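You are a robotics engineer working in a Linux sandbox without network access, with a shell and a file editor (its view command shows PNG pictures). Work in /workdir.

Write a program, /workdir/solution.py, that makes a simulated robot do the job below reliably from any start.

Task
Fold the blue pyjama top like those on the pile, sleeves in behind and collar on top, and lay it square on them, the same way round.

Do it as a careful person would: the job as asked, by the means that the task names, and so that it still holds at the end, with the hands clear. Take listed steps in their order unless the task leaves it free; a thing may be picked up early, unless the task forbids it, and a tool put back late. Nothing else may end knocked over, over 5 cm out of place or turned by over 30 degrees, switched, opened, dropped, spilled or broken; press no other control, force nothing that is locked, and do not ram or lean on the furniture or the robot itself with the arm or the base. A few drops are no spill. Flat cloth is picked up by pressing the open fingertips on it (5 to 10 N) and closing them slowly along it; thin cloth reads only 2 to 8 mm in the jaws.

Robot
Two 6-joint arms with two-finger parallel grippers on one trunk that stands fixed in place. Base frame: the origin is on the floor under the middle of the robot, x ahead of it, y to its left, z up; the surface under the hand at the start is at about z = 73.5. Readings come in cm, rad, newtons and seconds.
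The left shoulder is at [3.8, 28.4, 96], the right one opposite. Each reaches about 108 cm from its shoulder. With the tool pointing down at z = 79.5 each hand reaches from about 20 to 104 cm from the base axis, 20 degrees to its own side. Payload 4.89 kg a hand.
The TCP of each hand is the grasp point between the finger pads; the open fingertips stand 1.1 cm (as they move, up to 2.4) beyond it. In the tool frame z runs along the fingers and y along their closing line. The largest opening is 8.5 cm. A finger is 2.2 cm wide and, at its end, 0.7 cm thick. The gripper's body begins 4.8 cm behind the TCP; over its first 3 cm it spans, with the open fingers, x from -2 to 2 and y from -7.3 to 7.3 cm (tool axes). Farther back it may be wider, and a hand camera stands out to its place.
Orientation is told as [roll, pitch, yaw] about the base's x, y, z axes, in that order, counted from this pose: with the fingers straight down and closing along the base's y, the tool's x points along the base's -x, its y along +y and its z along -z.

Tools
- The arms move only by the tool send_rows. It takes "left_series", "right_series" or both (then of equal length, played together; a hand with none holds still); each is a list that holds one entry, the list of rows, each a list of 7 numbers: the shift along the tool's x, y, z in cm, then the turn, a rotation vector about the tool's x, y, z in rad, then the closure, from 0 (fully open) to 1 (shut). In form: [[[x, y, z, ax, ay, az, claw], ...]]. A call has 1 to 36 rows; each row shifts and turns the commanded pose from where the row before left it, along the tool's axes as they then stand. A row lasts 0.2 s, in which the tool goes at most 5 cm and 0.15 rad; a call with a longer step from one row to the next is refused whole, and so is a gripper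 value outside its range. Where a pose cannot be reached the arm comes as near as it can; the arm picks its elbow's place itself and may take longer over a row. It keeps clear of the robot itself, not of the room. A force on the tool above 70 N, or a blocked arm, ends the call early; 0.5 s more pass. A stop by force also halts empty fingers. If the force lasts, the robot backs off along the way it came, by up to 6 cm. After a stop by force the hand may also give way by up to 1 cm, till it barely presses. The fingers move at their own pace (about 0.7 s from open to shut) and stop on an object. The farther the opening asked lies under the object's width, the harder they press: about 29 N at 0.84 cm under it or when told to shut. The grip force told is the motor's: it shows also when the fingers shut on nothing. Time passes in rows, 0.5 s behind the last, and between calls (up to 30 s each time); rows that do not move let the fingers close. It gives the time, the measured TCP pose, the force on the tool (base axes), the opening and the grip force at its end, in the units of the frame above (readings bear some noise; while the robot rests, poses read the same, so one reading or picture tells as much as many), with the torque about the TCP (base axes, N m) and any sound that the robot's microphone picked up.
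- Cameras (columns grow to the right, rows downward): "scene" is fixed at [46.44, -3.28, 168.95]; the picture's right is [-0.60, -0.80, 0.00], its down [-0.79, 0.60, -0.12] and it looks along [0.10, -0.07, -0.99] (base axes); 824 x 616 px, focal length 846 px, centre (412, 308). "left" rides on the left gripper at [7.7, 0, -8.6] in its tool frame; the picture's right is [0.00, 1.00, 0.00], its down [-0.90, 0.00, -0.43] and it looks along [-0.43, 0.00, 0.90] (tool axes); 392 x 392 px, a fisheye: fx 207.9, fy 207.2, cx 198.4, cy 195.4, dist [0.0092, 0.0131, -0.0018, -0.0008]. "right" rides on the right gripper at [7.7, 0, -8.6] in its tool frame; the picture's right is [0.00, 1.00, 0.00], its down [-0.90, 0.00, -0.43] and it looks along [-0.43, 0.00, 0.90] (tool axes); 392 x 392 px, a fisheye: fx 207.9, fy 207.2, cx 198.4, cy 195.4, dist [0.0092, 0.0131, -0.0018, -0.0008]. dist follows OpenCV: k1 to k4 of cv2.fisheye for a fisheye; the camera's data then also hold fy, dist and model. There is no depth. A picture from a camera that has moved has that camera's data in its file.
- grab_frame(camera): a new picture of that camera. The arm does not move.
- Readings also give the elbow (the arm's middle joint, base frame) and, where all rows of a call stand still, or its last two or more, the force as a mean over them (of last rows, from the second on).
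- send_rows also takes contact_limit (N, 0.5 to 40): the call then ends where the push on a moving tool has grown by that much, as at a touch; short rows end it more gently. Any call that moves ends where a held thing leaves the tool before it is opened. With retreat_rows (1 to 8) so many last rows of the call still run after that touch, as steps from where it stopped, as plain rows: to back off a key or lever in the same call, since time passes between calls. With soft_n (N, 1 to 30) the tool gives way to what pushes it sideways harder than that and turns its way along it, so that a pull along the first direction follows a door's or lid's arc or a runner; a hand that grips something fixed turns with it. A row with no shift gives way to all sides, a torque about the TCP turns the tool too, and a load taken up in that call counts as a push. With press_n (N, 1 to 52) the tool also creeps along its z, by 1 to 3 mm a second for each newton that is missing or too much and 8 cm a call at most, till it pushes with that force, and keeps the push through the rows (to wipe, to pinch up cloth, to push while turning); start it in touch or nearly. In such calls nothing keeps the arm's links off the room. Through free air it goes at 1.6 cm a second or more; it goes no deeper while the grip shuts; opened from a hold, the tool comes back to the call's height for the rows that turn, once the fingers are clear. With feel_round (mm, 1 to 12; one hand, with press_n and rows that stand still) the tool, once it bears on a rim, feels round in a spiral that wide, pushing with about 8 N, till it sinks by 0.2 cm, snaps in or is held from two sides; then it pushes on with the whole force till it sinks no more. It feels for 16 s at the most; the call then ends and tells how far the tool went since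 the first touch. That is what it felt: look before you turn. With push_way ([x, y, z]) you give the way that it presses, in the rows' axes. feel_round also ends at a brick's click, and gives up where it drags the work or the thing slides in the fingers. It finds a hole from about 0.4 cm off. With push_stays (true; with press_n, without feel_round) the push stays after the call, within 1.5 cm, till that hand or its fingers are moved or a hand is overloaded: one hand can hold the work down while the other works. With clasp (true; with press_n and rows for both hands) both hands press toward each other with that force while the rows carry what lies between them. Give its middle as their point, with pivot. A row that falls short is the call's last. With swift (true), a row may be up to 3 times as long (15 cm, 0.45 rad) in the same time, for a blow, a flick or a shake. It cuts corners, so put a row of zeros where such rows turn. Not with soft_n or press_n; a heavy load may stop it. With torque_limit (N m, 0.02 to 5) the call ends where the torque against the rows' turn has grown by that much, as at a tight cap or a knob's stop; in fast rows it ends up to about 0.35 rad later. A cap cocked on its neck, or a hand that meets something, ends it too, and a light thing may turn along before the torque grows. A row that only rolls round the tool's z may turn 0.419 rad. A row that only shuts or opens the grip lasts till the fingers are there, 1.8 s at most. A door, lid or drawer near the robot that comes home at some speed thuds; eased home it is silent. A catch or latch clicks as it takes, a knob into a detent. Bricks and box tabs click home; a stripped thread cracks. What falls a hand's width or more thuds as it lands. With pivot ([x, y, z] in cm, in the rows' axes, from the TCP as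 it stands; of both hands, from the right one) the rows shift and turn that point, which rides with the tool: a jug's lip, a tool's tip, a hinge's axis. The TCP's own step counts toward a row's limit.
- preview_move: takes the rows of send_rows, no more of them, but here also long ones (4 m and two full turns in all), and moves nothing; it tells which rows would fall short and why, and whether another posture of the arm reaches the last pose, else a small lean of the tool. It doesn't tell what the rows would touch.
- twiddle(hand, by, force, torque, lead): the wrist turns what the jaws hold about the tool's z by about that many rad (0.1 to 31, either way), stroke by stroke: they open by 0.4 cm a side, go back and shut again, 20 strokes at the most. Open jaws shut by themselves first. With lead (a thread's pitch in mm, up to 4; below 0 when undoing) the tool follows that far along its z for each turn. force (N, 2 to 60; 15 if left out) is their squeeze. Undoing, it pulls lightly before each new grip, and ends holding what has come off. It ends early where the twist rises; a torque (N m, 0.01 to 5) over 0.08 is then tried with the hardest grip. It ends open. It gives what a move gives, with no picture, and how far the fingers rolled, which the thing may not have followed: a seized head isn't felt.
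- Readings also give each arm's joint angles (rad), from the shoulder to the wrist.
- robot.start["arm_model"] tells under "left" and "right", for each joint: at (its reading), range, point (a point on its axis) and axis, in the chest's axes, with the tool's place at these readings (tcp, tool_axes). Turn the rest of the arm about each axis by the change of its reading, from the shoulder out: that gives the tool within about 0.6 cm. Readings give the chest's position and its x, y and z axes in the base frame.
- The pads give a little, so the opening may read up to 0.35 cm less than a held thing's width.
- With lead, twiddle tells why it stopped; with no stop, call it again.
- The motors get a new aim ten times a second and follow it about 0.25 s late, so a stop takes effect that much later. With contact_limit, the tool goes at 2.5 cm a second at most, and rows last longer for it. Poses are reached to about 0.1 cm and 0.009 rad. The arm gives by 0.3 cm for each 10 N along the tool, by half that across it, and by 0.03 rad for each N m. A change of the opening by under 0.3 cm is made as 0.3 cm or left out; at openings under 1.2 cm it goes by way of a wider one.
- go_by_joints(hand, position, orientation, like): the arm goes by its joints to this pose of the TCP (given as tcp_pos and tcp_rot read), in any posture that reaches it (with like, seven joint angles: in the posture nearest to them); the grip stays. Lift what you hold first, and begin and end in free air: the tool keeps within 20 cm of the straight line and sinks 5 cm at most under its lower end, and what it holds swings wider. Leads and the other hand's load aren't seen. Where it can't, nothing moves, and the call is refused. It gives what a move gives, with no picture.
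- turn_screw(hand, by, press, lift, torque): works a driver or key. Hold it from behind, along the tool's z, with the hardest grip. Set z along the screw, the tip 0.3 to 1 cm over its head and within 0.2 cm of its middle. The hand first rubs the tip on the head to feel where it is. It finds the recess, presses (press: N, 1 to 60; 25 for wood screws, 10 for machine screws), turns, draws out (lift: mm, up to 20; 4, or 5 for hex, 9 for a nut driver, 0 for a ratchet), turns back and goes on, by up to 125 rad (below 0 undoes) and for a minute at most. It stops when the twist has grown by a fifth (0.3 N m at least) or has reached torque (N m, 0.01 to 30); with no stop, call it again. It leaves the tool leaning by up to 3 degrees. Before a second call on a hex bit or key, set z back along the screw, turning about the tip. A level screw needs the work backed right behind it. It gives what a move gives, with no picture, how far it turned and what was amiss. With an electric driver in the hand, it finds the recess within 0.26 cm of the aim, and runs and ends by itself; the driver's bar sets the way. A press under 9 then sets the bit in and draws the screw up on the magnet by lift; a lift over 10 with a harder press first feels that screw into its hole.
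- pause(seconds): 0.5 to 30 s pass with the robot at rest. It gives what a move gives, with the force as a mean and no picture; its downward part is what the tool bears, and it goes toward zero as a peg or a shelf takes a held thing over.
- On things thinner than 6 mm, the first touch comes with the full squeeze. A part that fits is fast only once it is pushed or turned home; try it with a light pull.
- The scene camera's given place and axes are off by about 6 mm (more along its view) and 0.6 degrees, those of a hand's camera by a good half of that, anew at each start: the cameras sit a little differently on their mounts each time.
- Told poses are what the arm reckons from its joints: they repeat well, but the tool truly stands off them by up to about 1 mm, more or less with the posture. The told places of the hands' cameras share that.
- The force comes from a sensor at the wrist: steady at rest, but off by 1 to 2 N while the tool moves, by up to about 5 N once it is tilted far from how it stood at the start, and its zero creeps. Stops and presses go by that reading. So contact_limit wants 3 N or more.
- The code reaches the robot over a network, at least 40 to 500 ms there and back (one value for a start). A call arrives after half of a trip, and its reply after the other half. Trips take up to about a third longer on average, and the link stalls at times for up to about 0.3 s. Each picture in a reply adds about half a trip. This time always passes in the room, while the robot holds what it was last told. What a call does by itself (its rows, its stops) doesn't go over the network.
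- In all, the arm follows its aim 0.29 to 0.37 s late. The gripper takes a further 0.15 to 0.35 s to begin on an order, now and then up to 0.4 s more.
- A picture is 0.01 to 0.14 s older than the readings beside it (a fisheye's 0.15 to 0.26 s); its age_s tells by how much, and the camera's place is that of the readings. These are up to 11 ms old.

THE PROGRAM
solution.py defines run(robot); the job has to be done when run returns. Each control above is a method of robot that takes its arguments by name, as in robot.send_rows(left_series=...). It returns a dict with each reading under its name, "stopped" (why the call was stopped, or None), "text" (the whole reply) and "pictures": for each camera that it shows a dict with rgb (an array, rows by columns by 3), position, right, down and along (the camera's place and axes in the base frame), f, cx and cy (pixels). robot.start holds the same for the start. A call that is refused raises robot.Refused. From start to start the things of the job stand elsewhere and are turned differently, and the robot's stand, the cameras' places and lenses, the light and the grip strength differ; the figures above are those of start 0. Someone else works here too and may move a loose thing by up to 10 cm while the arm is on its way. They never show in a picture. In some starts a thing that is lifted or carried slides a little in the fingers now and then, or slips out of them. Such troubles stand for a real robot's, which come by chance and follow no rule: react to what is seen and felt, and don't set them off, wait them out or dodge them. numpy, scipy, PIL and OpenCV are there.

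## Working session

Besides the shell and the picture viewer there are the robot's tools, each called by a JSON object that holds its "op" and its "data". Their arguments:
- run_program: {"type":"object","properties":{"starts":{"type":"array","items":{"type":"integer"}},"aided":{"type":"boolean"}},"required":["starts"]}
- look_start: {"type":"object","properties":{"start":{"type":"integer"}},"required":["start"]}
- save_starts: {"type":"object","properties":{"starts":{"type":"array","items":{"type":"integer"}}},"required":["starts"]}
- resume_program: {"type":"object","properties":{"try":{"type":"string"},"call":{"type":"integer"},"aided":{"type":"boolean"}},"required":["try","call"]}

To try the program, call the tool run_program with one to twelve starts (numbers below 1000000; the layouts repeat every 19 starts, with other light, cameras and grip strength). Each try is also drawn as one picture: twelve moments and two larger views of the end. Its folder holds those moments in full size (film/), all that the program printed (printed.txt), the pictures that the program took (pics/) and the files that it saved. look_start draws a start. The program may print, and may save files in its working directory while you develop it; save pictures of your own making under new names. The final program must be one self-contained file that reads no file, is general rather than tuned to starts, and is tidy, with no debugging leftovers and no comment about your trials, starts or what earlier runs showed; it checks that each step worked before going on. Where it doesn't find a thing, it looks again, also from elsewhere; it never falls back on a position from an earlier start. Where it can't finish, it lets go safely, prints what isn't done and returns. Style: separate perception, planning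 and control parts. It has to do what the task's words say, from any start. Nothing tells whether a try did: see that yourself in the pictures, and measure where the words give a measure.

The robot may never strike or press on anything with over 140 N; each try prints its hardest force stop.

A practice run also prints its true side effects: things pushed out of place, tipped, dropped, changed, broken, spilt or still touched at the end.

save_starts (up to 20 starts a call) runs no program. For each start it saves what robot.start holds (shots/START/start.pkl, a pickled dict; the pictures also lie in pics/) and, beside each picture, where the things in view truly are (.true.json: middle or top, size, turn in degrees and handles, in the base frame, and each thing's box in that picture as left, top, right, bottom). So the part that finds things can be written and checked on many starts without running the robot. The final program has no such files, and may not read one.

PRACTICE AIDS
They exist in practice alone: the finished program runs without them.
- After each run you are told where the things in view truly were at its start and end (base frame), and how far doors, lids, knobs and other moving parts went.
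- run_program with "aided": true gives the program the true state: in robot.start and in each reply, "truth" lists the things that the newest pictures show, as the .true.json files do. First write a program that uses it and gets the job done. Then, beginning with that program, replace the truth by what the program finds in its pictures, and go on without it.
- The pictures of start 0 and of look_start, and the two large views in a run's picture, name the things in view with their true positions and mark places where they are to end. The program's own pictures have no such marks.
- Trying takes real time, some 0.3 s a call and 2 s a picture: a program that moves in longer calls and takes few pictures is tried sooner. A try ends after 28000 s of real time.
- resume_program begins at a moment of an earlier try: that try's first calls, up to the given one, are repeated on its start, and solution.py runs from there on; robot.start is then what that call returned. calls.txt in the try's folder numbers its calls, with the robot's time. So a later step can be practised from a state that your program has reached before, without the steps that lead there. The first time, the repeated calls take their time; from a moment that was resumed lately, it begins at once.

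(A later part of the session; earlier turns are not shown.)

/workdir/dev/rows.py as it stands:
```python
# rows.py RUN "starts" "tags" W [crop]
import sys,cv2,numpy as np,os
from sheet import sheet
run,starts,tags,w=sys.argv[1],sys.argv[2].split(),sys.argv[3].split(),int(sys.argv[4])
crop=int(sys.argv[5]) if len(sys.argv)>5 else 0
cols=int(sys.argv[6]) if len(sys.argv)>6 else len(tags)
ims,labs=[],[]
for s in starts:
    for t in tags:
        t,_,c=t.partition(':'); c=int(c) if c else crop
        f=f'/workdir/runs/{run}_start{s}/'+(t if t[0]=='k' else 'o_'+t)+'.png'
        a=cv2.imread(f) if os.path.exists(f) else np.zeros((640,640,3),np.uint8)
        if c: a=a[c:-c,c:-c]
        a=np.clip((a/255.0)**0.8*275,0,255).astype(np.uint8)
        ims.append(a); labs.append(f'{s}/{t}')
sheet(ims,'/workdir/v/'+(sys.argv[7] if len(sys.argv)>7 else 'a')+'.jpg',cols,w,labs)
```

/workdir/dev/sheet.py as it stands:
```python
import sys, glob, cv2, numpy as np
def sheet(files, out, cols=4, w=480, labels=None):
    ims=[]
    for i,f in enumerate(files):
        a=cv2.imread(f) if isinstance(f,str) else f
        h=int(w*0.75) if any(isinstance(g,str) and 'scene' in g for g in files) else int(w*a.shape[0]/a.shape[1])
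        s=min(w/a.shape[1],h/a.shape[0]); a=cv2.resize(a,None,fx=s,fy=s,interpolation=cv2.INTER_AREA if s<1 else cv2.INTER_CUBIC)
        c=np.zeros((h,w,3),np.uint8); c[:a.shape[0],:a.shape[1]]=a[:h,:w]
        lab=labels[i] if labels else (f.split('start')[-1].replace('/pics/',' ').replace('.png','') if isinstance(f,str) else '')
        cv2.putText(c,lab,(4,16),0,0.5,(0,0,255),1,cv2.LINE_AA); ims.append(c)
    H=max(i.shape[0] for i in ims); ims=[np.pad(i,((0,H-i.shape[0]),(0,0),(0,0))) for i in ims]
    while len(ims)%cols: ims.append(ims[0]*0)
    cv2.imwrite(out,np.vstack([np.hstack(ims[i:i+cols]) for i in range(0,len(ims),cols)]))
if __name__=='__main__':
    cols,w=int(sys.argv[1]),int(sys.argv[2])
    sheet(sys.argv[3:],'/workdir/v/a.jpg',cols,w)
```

View /workdir/v/a.jpg

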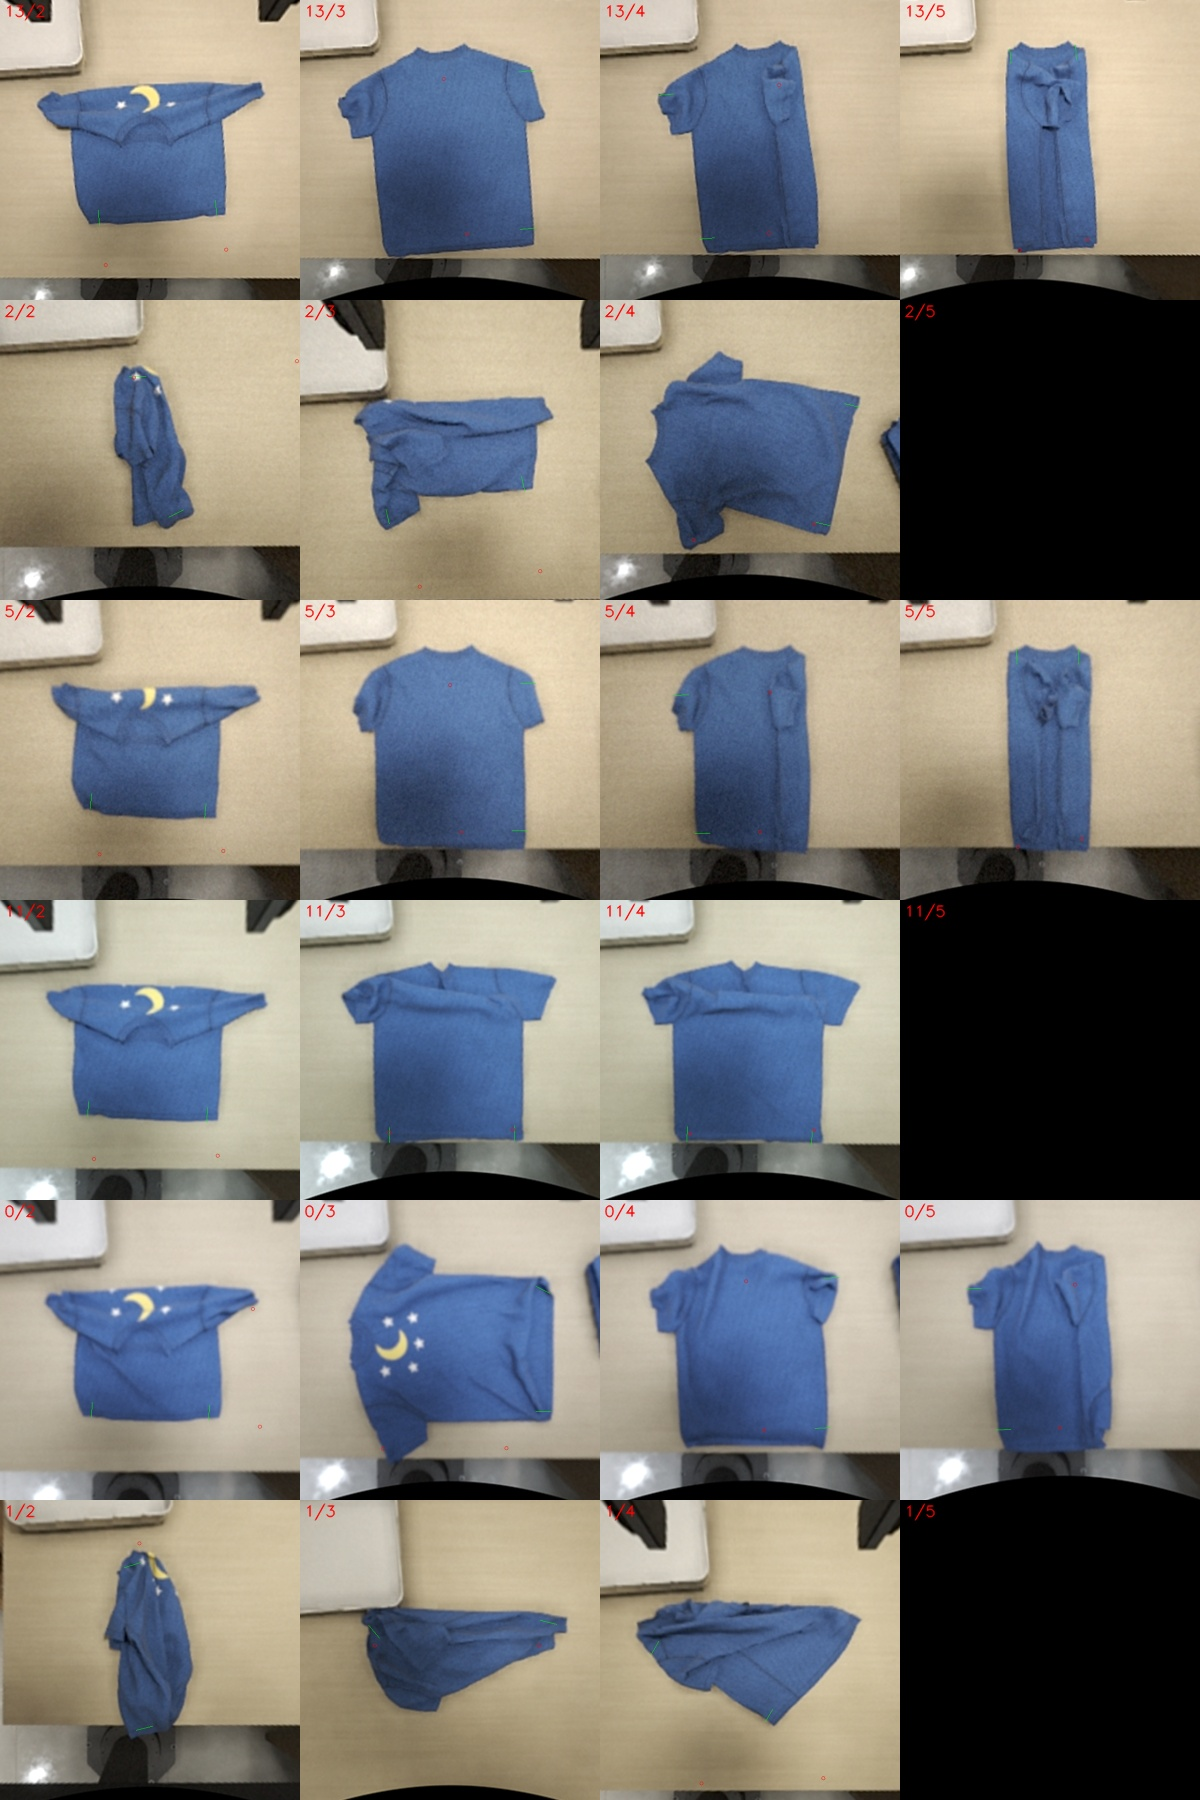

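View /workdir/v/b.jpg

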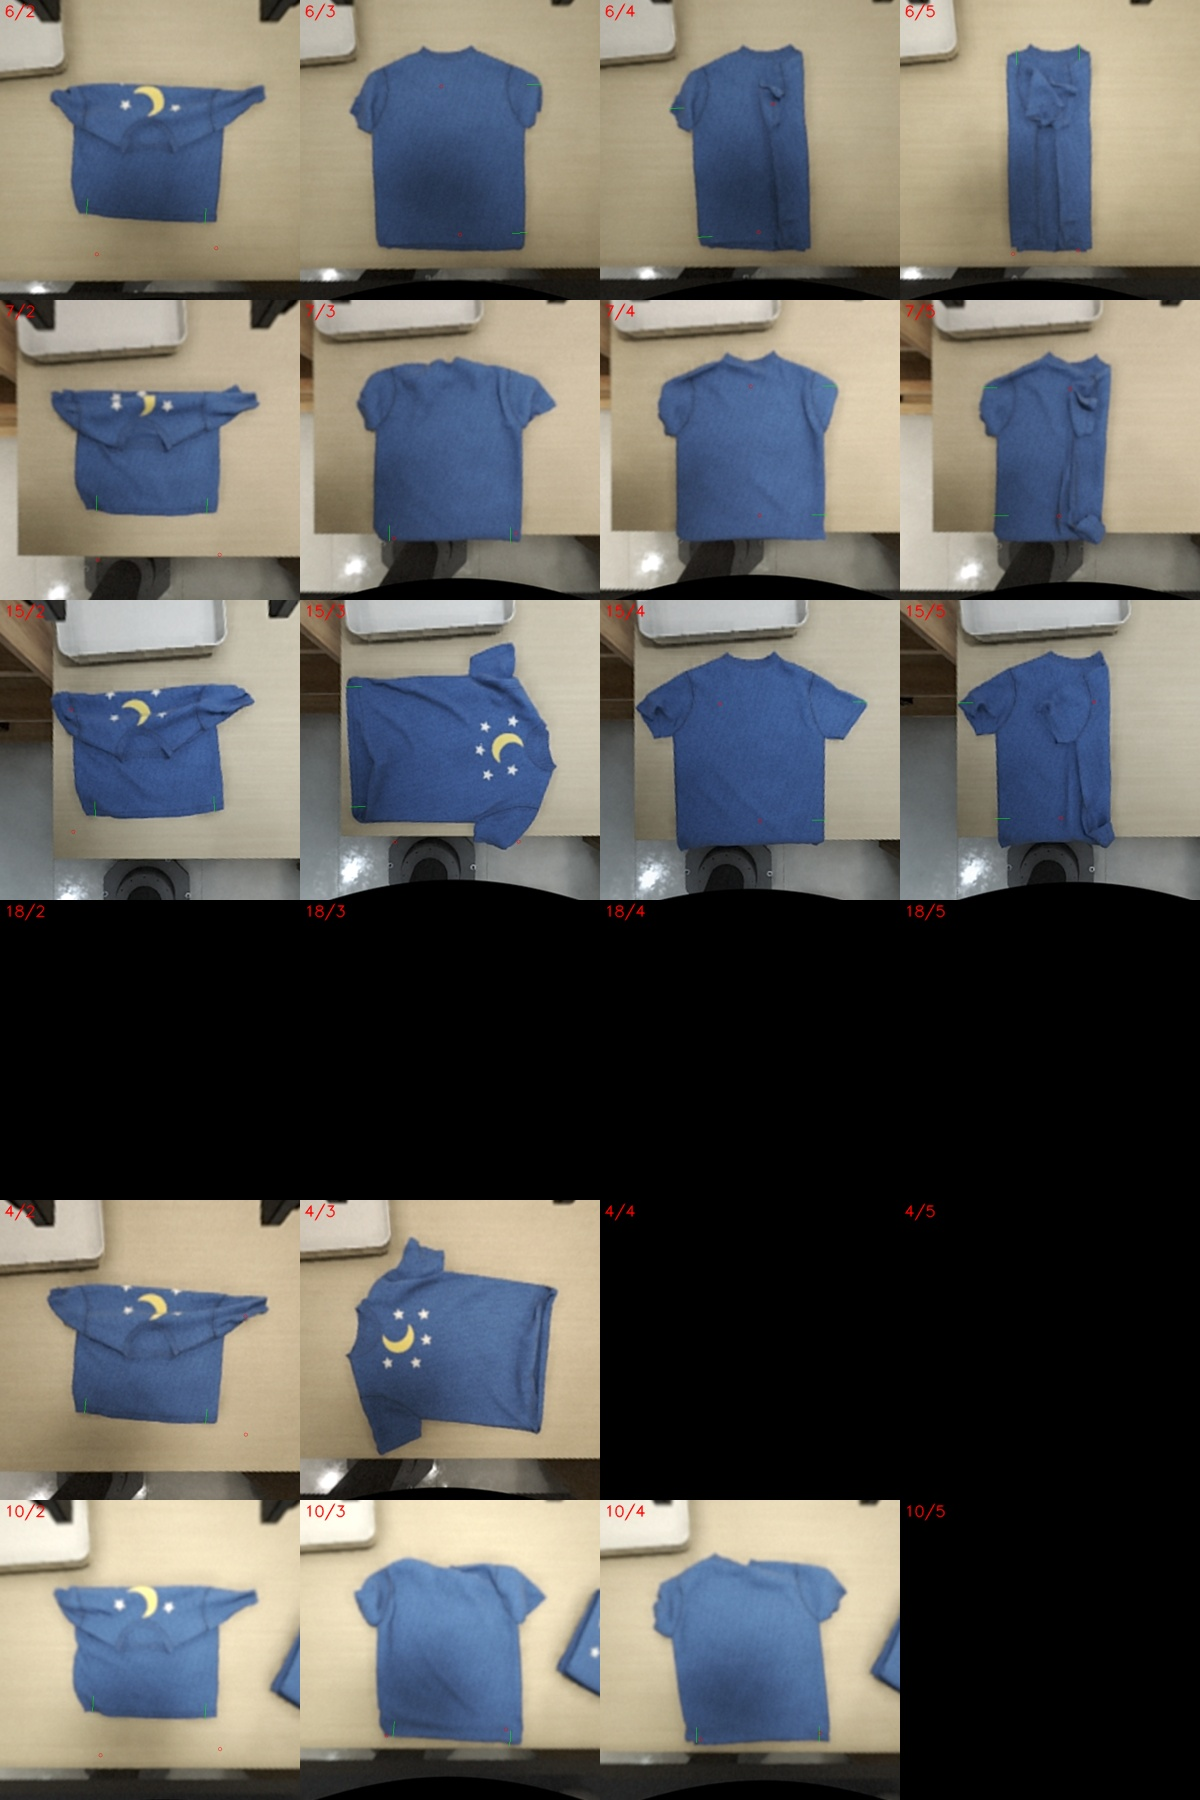

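```bash
cd /workdir/dev; python3 - <<'EOF'
import cv2,numpy as np,glob
from sheet import sheet
ims=[];labs=[]
for s in (13,5,0,6,7,15):
    d=f'/workdir/runs/014_start{s}/'; n=len(glob.glob(d+'o_[0-9]*.png'))
    for t,c in ((n-1,60),(n,170),('end',170)):
        a=cv2.imread(d+f'o_{t}.png')[c:-c,c:-c]; ims.append(np.clip((a/255.0)**0.8*275,0,255).astype(np.uint8)); labs.append(f'{s}/{t}')
sheet(ims,'/workdir/v/a.jpg',6,320,labs)
EOF
for s in 2 1; do grep "^  mv" ../runs/014_start$s/log.txt | sed -n 8,17p | cut -c1-190; done; grep "^  mv" ../runs/014_start13/log.txt | grep -B4 -A3 SHORT | cut -c1-190;  cat ../runs/014_start18/log.txt | cut -c1-170
```

```text
  mv t=41.2 w=55 n=14  | l [42.97  3.38 83.29 -0.44 -0.27  0.13] g3.63 F[0.7, 1.4, -0.5] | r [ 43.06 -10.61  83.26   0.86  -0.2   -0.22] g3.6 F[0.6, 0.0, -0.3] 
  mv t=43.5 w=69 n=3  | l [43.08  3.33 76.41 -0.44 -0.27  0.13] g3.63 F[1.8, 0.5, 3.9] | r [ 43.04 -10.75  76.25   0.86  -0.2   -0.23] g3.6 F[0.3, 0.2, 0.9] 
  mv t=45.1 w=94 n=3 {'press_n': 7.0} | l [43.09  3.3  76.38 -0.44 -0.27  0.13] g3.7 F[0.6, 1.2, 6.1] | r [ 43.07 -10.68  76.17   0.86  -0.2   -0.23] g3.63 F[-0.2, 0.3, 7.1] 
  mv t=51.4 w=218 n=2 {'press_n': 7.0} | l [43.09  3.35 76.51 -0.44 -0.28  0.13] g0.36 F[1.4, -0.7, 6.9] | r [ 43.15 -10.66  76.31   0.86  -0.2   -0.23] g0.49 F[-0.5, -0.3, 7.2] 
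  mv t=54.0 w=277 n=12  | l [ 35.78  -1.92 102.68  -1.11   0.01  -0.  ] g0.36 F[0.0, 0.1, -1.0] | r [ 37.41 -29.31 102.54   1.39   0.05   0.05] g0.0 F[0.1, 0.2, -0.4] SHORT ['stopped in row 
  mv t=55.6 w=301 n=3  | l [ 29.81  -4.59 111.84  -1.47  -0.    -0.  ] g0.36 F[0.5, 0.0, -0.8] | r [ 33.32 -39.4  111.91   1.67   0.17   0.17] g0.0 F[-0.3, 0.5, -0.6] 
  mv t=59.4 w=364 n=14  | l [64.61 -1.14 76.73 -1.47  0.    0.01] g0.36 F[-0.7, -0.2, 2.2] | r [ 68.07 -35.92  76.59   1.67   0.     0.01] g0.0 F[-0.1, 0.0, 0.0] 
  mv t=60.9 w=387 n=2  | l [65.21 -1.06 76.67 -1.47  0.   -0.  ] g1.75 F[-0.2, 0.3, 0.8] | r [ 68.65 -35.92  76.63   1.67   0.     0.01] g1.82 F[0.2, -0.2, -0.7] 
  mv t=62.3 w=408 n=2  | l [66.72 -0.85 80.23 -1.47 -0.    0.01] g1.75 F[-0.1, 0.3, -0.5] | r [ 70.15 -35.68  80.09   1.67   0.     0.01] g1.82 F[0.2, -0.2, -0.9] 
  mv t=67.0 w=415 n=18  | l [ 37.94  39.73 113.68   0.     0.     0.  ] g8.51 F[0.0, 0.0, 0.1] | r [ 56.5  -20.   113.51   0.     0.01   0.  ] g8.51 F[0.6, 0.0, -0.5] 
  mv t=42.9 w=57 n=17  | l [ 46.2  -15.73  83.27  -0.37  -0.28   0.11] g3.64 F[0.1, 0.0, 0.2] | r [ 46.17 -29.53  83.17   0.87  -0.2   -0.23] g3.64 F[0.1, 0.4, 0.6] 
  mv t=45.1 w=78 n=3  | l [ 46.36 -15.8   76.47  -0.37  -0.28   0.11] g3.64 F[-0.8, 0.3, 4.1] | r [ 46.23 -29.51  76.29   0.87  -0.19  -0.23] g3.64 F[0.7, 0.5, 0.5] 
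  mv t=46.8 w=108 n=3 {'press_n': 7.0} | l [ 46.35 -15.82  76.42  -0.37  -0.28   0.11] g3.67 F[-0.5, 0.4, 5.8] | r [ 46.32 -29.44  76.18   0.87  -0.19  -0.23] g3.64 F[-0.7, 0.0, 6.4] 
  mv t=50.2 w=182 n=2 {'press_n': 7.0} | l [ 46.36 -15.82  76.64  -0.37  -0.28   0.11] g0.4 F[-0.5, 0.3, 8.3] | r [ 46.31 -29.46  76.3    0.87  -0.19  -0.23] g0.36 F[-0.1, 0.2, 5.7] 
  mv t=53.7 w=268 n=12  | l [ 29.28  -6.62 111.45  -1.56   0.01  -0.  ] g0.32 F[0.4, 0.4, -0.6] | r [ 29.27 -41.52 111.54   1.57   0.25  -0.  ] g0.0 F[-0.2, 0.4, 0.4] SHORT ['stopped in row 
  mv t=55.0 w=282 n=1  | l [ 29.21  -6.49 111.89  -1.57  -0.    -0.  ] g0.32 F[0.3, 0.1, -0.4] | r [ 29.27 -41.55 111.93   1.57   0.25  -0.  ] g0.0 F[0.0, -0.4, 0.1] 
  mv t=58.8 w=341 n=14  | l [64.2  -6.63 76.71 -1.57  0.    0.  ] g0.32 F[-1.0, 0.0, 3.3] | r [ 64.13 -41.49  76.54   1.57   0.01   0.01] g0.0 F[0.6, -0.1, 0.4] 
  mv t=60.9 w=377 n=2  | l [64.73 -6.7  76.65 -1.57  0.    0.  ] g1.84 F[0.4, -0.1, 1.2] | r [ 64.73 -41.45  76.59   1.57   0.     0.01] g1.8 F[0.5, 0.2, 0.3] 
  mv t=62.3 w=396 n=2  | l [66.31 -6.49 80.15 -1.58 -0.    0.  ] g1.84 F[0.2, 0.4, -0.3] | r [ 66.2  -41.56  80.02   1.57   0.     0.01] g1.8 F[0.2, -0.2, -0.4] 
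  mv t=66.9 w=401 n=18  | l [ 37.84  39.79 113.7    0.     0.    -0.01] g8.52 F[0.2, 0.2, -0.2] | r [ 54.   -24.09 113.49   0.    -0.    -0.  ] g8.52 F[0.2, 0.4, 0.2] 
  mv t=142.2 w=879 n=18  | l [71.3  -9.63 83.45 -1.51  0.09  0.  ] g3.23 F[-0.5, -0.4, -0.4] | r [ 71.99 -23.75  83.38   1.63   0.09   0.  ] g3.17 F[0.1, 0.4, 0.0] 
  mv t=143.9 w=887 n=3  | l [71.34 -9.75 76.35 -1.51  0.09  0.  ] g3.23 F[-0.5, -0.6, -0.3] | r [ 72.01 -23.71  76.37   1.64   0.09   0.  ] g3.17 F[0.3, -1.1, 0.1] 
  mv t=145.4 w=902 n=3 {'press_n': 7.0} | l [71.27 -9.74 75.95 -1.51  0.09  0.01] g3.28 F[-1.3, 0.4, 8.7] | r [ 72.   -23.74  76.1    1.63   0.09   0.  ] g3.19 F[0.1, -1.6, 7.8] 
  mv t=148.0 w=945 n=2 {'press_n': 7.0} | l [69.65 -9.92 76.15 -1.52  0.09  0.01] g0.59 F[-2.4, -0.4, 10.2] | r [ 70.38 -23.77  76.25   1.63   0.09   0.01] g0.4 F[-1.6, 0.3, 9.0] 
  mv t=149.5 w=965 n=17  | l [69.19 -9.75 84.26 -1.51 -0.01 -0.  ] g0.33 F[-0.5, -0.5, -0.4] | r [ 69.92 -23.88  84.35   1.63  -0.    -0.01] g0.0 F[0.1, 0.2, -0.4] SHORT ['stopped in row 4 (
  mv t=153.1 w=1014 n=14  | l [ 29.68 -11.63  77.76  -1.51  -0.75   0.  ] g0.29 F[0.0, 0.7, 0.6] | r [ 31.93 -26.01  77.9    1.63  -0.18   0.18] g0.0 F[0.4, 0.5, 0.0] 
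  mv t=154.6 w=1033 n=3  | l [ 29.06 -11.73  77.72  -1.51  -0.75   0.  ] g1.8 F[0.3, 0.7, -0.1] | r [ 31.38 -26.07  77.85   1.63   0.     0.25] g1.8 F[0.6, -0.1, -0.3] 
  mv t=156.0 w=1042 n=3  | l [ 25.21 -11.72  80.27  -1.51  -0.75   0.  ] g1.8 F[0.0, 0.8, 0.7] | r [ 29.18 -25.5   81.31   1.63   0.     0.25] g1.8 F[0.5, 0.2, -0.9] 
  mv t=2.5 w=2 n=9  | l [ 50.01   5.02 121.51  -0.     0.    -0.  ] g8.52 F[1.1, -0.7, 0.4] | r [ 50.06 -58.01 121.52  -0.    -0.     0.  ] g8.52 F[-0.3, 0.0, -1.0] 
  mv t=6.9 w=12 n=10  | l [ 61.99  20.04 121.5    0.     0.     0.  ] g8.52 F[-0.2, -0.3, 0.3] | r [ 51.98 -84.99 121.45   0.     0.    -0.  ] g8.52 F[0.0, 0.1, 0.0] 
  mv t=12.2 w=22 n=11  | l [ 37.9   39.91 113.45  -0.     0.    -0.  ] g8.52 F[1.1, -0.5, 0.5] | r [ 64.32 -87.42 104.5    0.    -0.    -0.  ] g8.52 F[-0.1, 0.2, 0.1] 
  mv t=15.8 w=28 n=13  | l [ 38.05  39.98 113.56   0.     0.     0.  ] g8.52 F[0.7, -0.4, -0.1] | r [ 64.75 -44.48 104.52  -0.     0.    -0.  ] g8.52 F[-0.2, -0.2, -0.1] 
  mv t=20.2 w=33 n=17  | l [ 62.05  -7.88 121.55   0.    -0.     0.25] g8.52 F[0.0, -0.8, 0.3] | r [ 35.97 -91.96 121.61   0.    -0.     0.  ] g8.52 F[-0.3, 0.1, -0.2] 
  mv t=28.6 w=49 n=16  | l [ 38.09  40.06 113.46   0.     0.     0.  ] g8.52 F[0.4, -0.1, 0.6] | r [ 64.49 -87.33 104.54   0.    -0.     0.  ] g8.52 F[-0.3, -0.2, 0.3] 
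  mv t=32.5 w=54 n=14  | l [ 37.93  39.93 113.47  -0.     0.    -0.  ] g8.52 F[0.6, 0.2, 0.3] | r [ 61.99 -90.48 104.52   1.29  -0.    -0.  ] g8.52 F[0.1, 0.4, 0.1] 
  mv t=39.1 w=62 n=28  | l [ 37.93  39.93 113.48  -0.     0.    -0.  ] g8.52 F[0.5, 0.4, 0.0] | r [ 64.38 -87.42 104.55  -1.89  -0.    -0.  ] g8.52 F[-0.1, -0.4, -0.2] 
  mv t=43.9 w=69 n=19  | l [ 37.93  39.94 113.48  -0.     0.    -0.  ] g8.52 F[0.6, 0.2, 0.4] | r [ 64.44 -87.41 104.57  -0.     0.    -0.  ] g8.52 F[0.0, 0.1, 0.2] 
  mv t=47.5 w=73 n=13  | l [ 38.08  40.01 113.51  -0.     0.    -0.  ] g8.52 F[0.5, -0.7, 0.5] | r [ 64.72 -44.42 104.45  -0.     0.    -0.  ] g8.52 F[0.0, -0.6, 0.0] 
Not done: the pile and the loose top were not both found.
  mv t=49.1 w=76 n=3  | l [ 38.09  40.01 113.51  -0.     0.    -0.  ] g8.52 F[0.3, -0.7, 0.4] | r [ 64.72 -44.42 104.45  -0.     0.    -0.  ] g8.52 F[0.0, -0.6, 0.1] 
  mv t=50.0 w=78 n=1  | l [ 38.09  40.01 113.51  -0.     0.    -0.  ] g8.52 F[0.5, -0.5, 0.7] | r [ 64.72 -44.42 104.45  -0.     0.    -0.  ] g8.52 F[-0.1, -0.7, 0.4] 
```

View /workdir/v/a.jpg

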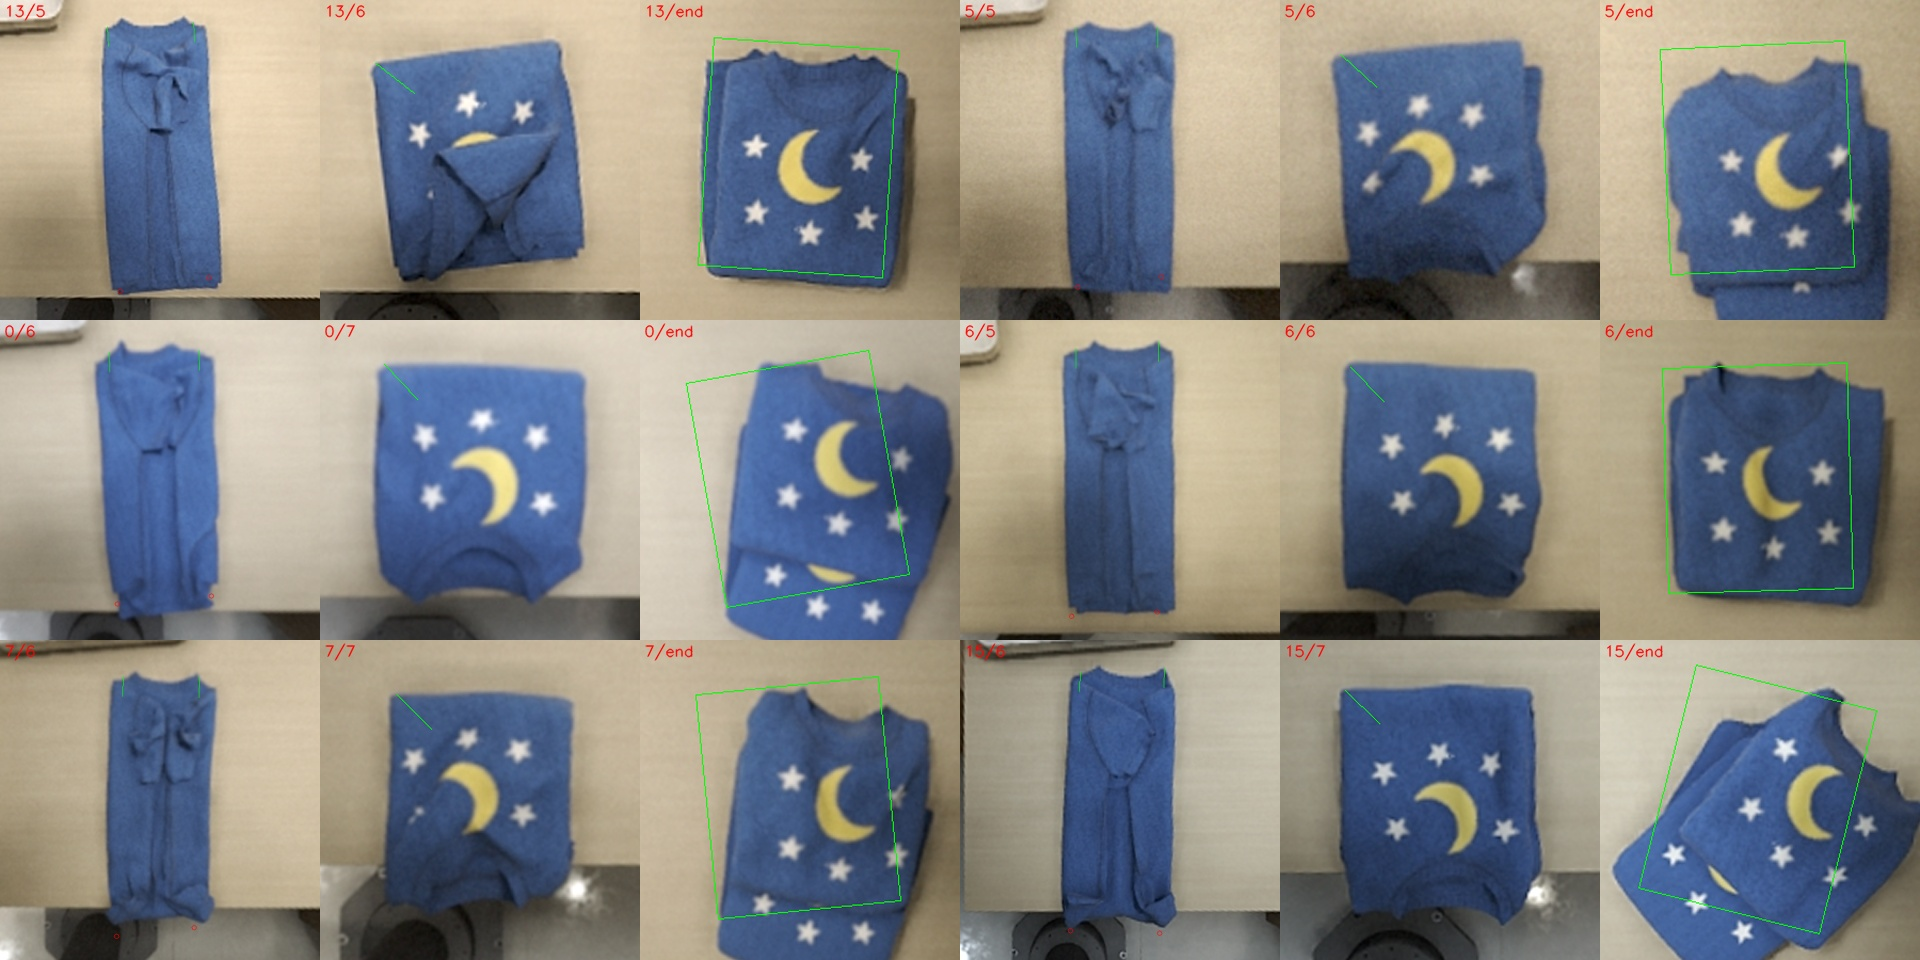

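```bash
cd /workdir/dev; for s in 13 6 5 0 7 15; do echo == $s; grep "^  mv" ../runs/014_start$s/log.txt | tail -7 | head -6| cut -c1-150; done; ls ../runs/014_start5 ../runs/014_start5/film; tail -12 ../runs/014_start5/calls.txt; python3 rows.py 011 "13 32 51 2 21 3 22 5 24 9 16 70" "8:150" 300 0 6 a; grep -h "folded pyjama" ../runs/011_start13/printed.txt | head -3
```

```text
== 13
  mv t=171.2 w=1080 n=3 {'press_n': 7.0} | r [ 48.93 -10.18  76.43  -0.67   0.01   0.  ] g4.51 F[0.2, 0.2, 5.8] 
  mv t=174.2 w=1116 n=2 {'press_n': 7.0} | r [ 48.92 -10.19  76.65  -0.67  -0.     0.  ] g0.64 F[-1.3, -1.5, 8.6] 
  mv t=182.2 w=1211 n=36  | r [ 53.92 -66.03  82.88  -3.74  -0.38  -0.46] g0.53 F[0.5, -0.4, -0.3] 
  mv t=184.1 w=1237 n=5  | r [ 39.21 -72.24  81.93  -3.99  -0.48  -0.36] g0.53 F[-0.1, -0.1, 0.1] 
  mv t=186.1 w=1259 n=2  | r [ 38.54 -72.73  81.92  -3.99  -0.48  -0.35] g2.4 F[0.8, 0.2, 0.2] 
  mv t=187.5 w=1272 n=3  | r [ 35.67 -74.79  84.73  -3.99  -0.49  -0.36] g2.4 F[-1.0, 0.0, -0.1] 
== 6
  mv t=202.0 w=1267 n=3 {'press_n': 7.0} | r [ 40.27 -16.02  76.44  -0.79   0.     0.  ] g4.53 F[-0.1, 0.1, 5.6] 
  mv t=204.8 w=1306 n=2 {'press_n': 7.0} | r [ 40.29 -15.99  76.71  -0.79  -0.     0.  ] g0.76 F[-0.3, -1.0, 5.6] 
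  mv t=213.1 w=1403 n=36  | r [ 40.59 -68.62  82.21  -3.77  -0.42  -0.43] g0.69 F[0.5, -0.3, 0.4] 
  mv t=215.0 w=1424 n=4  | r [ 29.3  -74.87  81.35  -3.9   -0.46  -0.38] g0.69 F[1.1, -0.2, 0.0] 
  mv t=217.1 w=1438 n=2  | r [ 28.74 -75.41  81.35  -3.9   -0.46  -0.38] g2.37 F[0.7, -0.2, 0.3] 
  mv t=218.7 w=1447 n=3  | r [ 25.96 -77.52  84.24  -3.9   -0.46  -0.38] g2.37 F[-0.1, -0.4, 0.7] 
== 5
  mv t=182.4 w=1151 n=3 {'press_n': 7.0} | r [ 51.59 -11.74  76.53  -0.72  -0.    -0.  ] g4.61 F[0.2, 0.0, 6.2] 
  mv t=186.0 w=1192 n=2 {'press_n': 7.0} | r [ 51.61 -11.77  76.69  -0.72  -0.     0.  ] g0.64 F[0.5, -0.5, 7.9] 
  mv t=194.2 w=1309 n=36  | r [ 44.4  -69.31  81.39  -3.86  -0.43  -0.41] g0.55 F[1.1, 1.1, 2.0] 
  mv t=195.3 w=1325 n=1  | r [ 42.41 -70.68  81.32  -3.88  -0.45  -0.4 ] g0.55 F[0.4, 1.6, 2.3] 
  mv t=197.3 w=1342 n=2  | r [ 41.77 -71.1   81.33  -3.88  -0.45  -0.4 ] g2.35 F[0.0, 0.7, 1.7] 
  mv t=198.9 w=1352 n=3  | r [ 38.99 -73.25  84.2   -3.89  -0.45  -0.4 ] g2.35 F[0.4, 0.9, 1.6] 
== 0
  mv t=193.1 w=1173 n=3  | r [59.2  -8.21 76.66  2.32  0.11 -0.11] g4.43 F[-1.2, -0.9, 2.9] 
  mv t=194.6 w=1185 n=3 {'press_n': 7.0} | r [59.17 -8.17 76.59  2.33  0.1  -0.1 ] g4.43 F[-0.1, -1.1, 5.6] 
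  mv t=197.6 w=1219 n=2 {'press_n': 7.0} | r [59.17 -8.21 76.74  2.32  0.1  -0.1 ] g0.73 F[-0.5, -1.7, 7.3] 
  mv t=205.0 w=1321 n=33  | r [ 62.8  -63.77  81.79  -0.61  -0.39  -0.47] g0.65 F[0.1, -0.6, 0.1] 
  mv t=206.9 w=1337 n=2  | r [ 62.13 -64.13  81.82  -0.61  -0.38  -0.47] g2.43 F[-0.3, -0.6, -0.4] 
  mv t=208.3 w=1346 n=3  | r [ 59.46 -66.36  84.66  -0.61  -0.38  -0.47] g2.43 F[-0.5, -1.3, 0.2] 
== 7
  mv t=184.7 w=1175 n=3  | r [ 43.63 -11.45  76.62  -0.81   0.1   -0.1 ] g4.56 F[-0.9, 0.2, 3.6] 
  mv t=186.1 w=1192 n=3 {'press_n': 7.0} | r [ 43.6  -11.47  76.54  -0.81   0.1   -0.1 ] g4.59 F[-0.3, 0.4, 6.2] 
  mv t=188.8 w=1229 n=2 {'press_n': 7.0} | r [ 43.65 -11.51  76.76  -0.8    0.1   -0.1 ] g0.73 F[-0.3, -0.8, 7.3] 
  mv t=196.7 w=1339 n=36  | r [ 43.76 -86.92  80.85  -3.83  -0.44  -0.41] g0.65 F[0.9, 0.3, 1.4] 
  mv t=197.9 w=1351 n=2  | r [ 43.01 -87.25  80.78  -3.83  -0.44  -0.41] g2.43 F[-1.1, 0.0, -1.3] 
  mv t=199.2 w=1359 n=3  | r [ 40.2  -89.22  83.81  -3.83  -0.44  -0.41] g2.43 F[-1.5, -0.8, -1.3] 
== 15
  mv t=187.0 w=1252 n=3 {'press_n': 7.0} | r [54.69 -5.15 76.54  2.38  0.11 -0.1 ] g4.46 F[1.3, 0.2, 5.8] 
  mv t=189.3 w=1282 n=2 {'press_n': 7.0} | r [54.69 -5.18 76.72  2.38  0.11 -0.1 ] g0.76 F[-1.5, -0.3, 7.7] 
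  mv t=197.4 w=1383 n=36  | r [ 64.18 -81.51  82.47  -0.5   -0.36  -0.49] g0.65 F[0.3, 2.1, -3.0] 
  mv t=199.3 w=1407 n=6  | r [ 52.77 -76.75  81.81  -1.04  -0.55  -0.23] g0.65 F[0.2, 1.2, -2.2] 
  mv t=200.5 w=1417 n=2  | r [ 51.94 -76.72  81.79  -1.04  -0.55  -0.23] g2.45 F[-0.6, 1.6, -2.8] 
  mv t=201.8 w=1423 n=3  | r [ 48.66 -77.34  84.67  -1.04  -0.55  -0.23] g2.45 F[-0.2, 1.2, -3.0] 
../runs/014_start5:
calls.txt
cam_1.pkl
cam_2.pkl
cam_3.pkl
cam_4.pkl
cam_5.pkl
cam_6.pkl
cam_end.pkl
end_truth.pkl
film
film.png
log.txt
o_1.png
o_2.png
o_3.png
o_4.png
o_5.png
o_6.png
o_end.png
pics
pile.pkl
printed.txt
solution.py

../runs/014_start5/film:
00_0s.png
01_20s.png
02_36s.png
03_52s.png
04_65s.png
05_82s.png
06_99s.png
07_121s.png
08_137s.png
09_162s.png
10_194s.png
11_207s.png
73 174.9 s grab_frame
74 178.6 s send_rows
75 178.9 s grab_frame
76 180.8 s send_rows
77 182.4 s send_rows
78 186.0 s send_rows
79 194.2 s send_rows
80 195.3 s send_rows
81 197.3 s send_rows
82 198.9 s send_rows
83 206.7 s send_rows
84 207.1 s grab_frame
```

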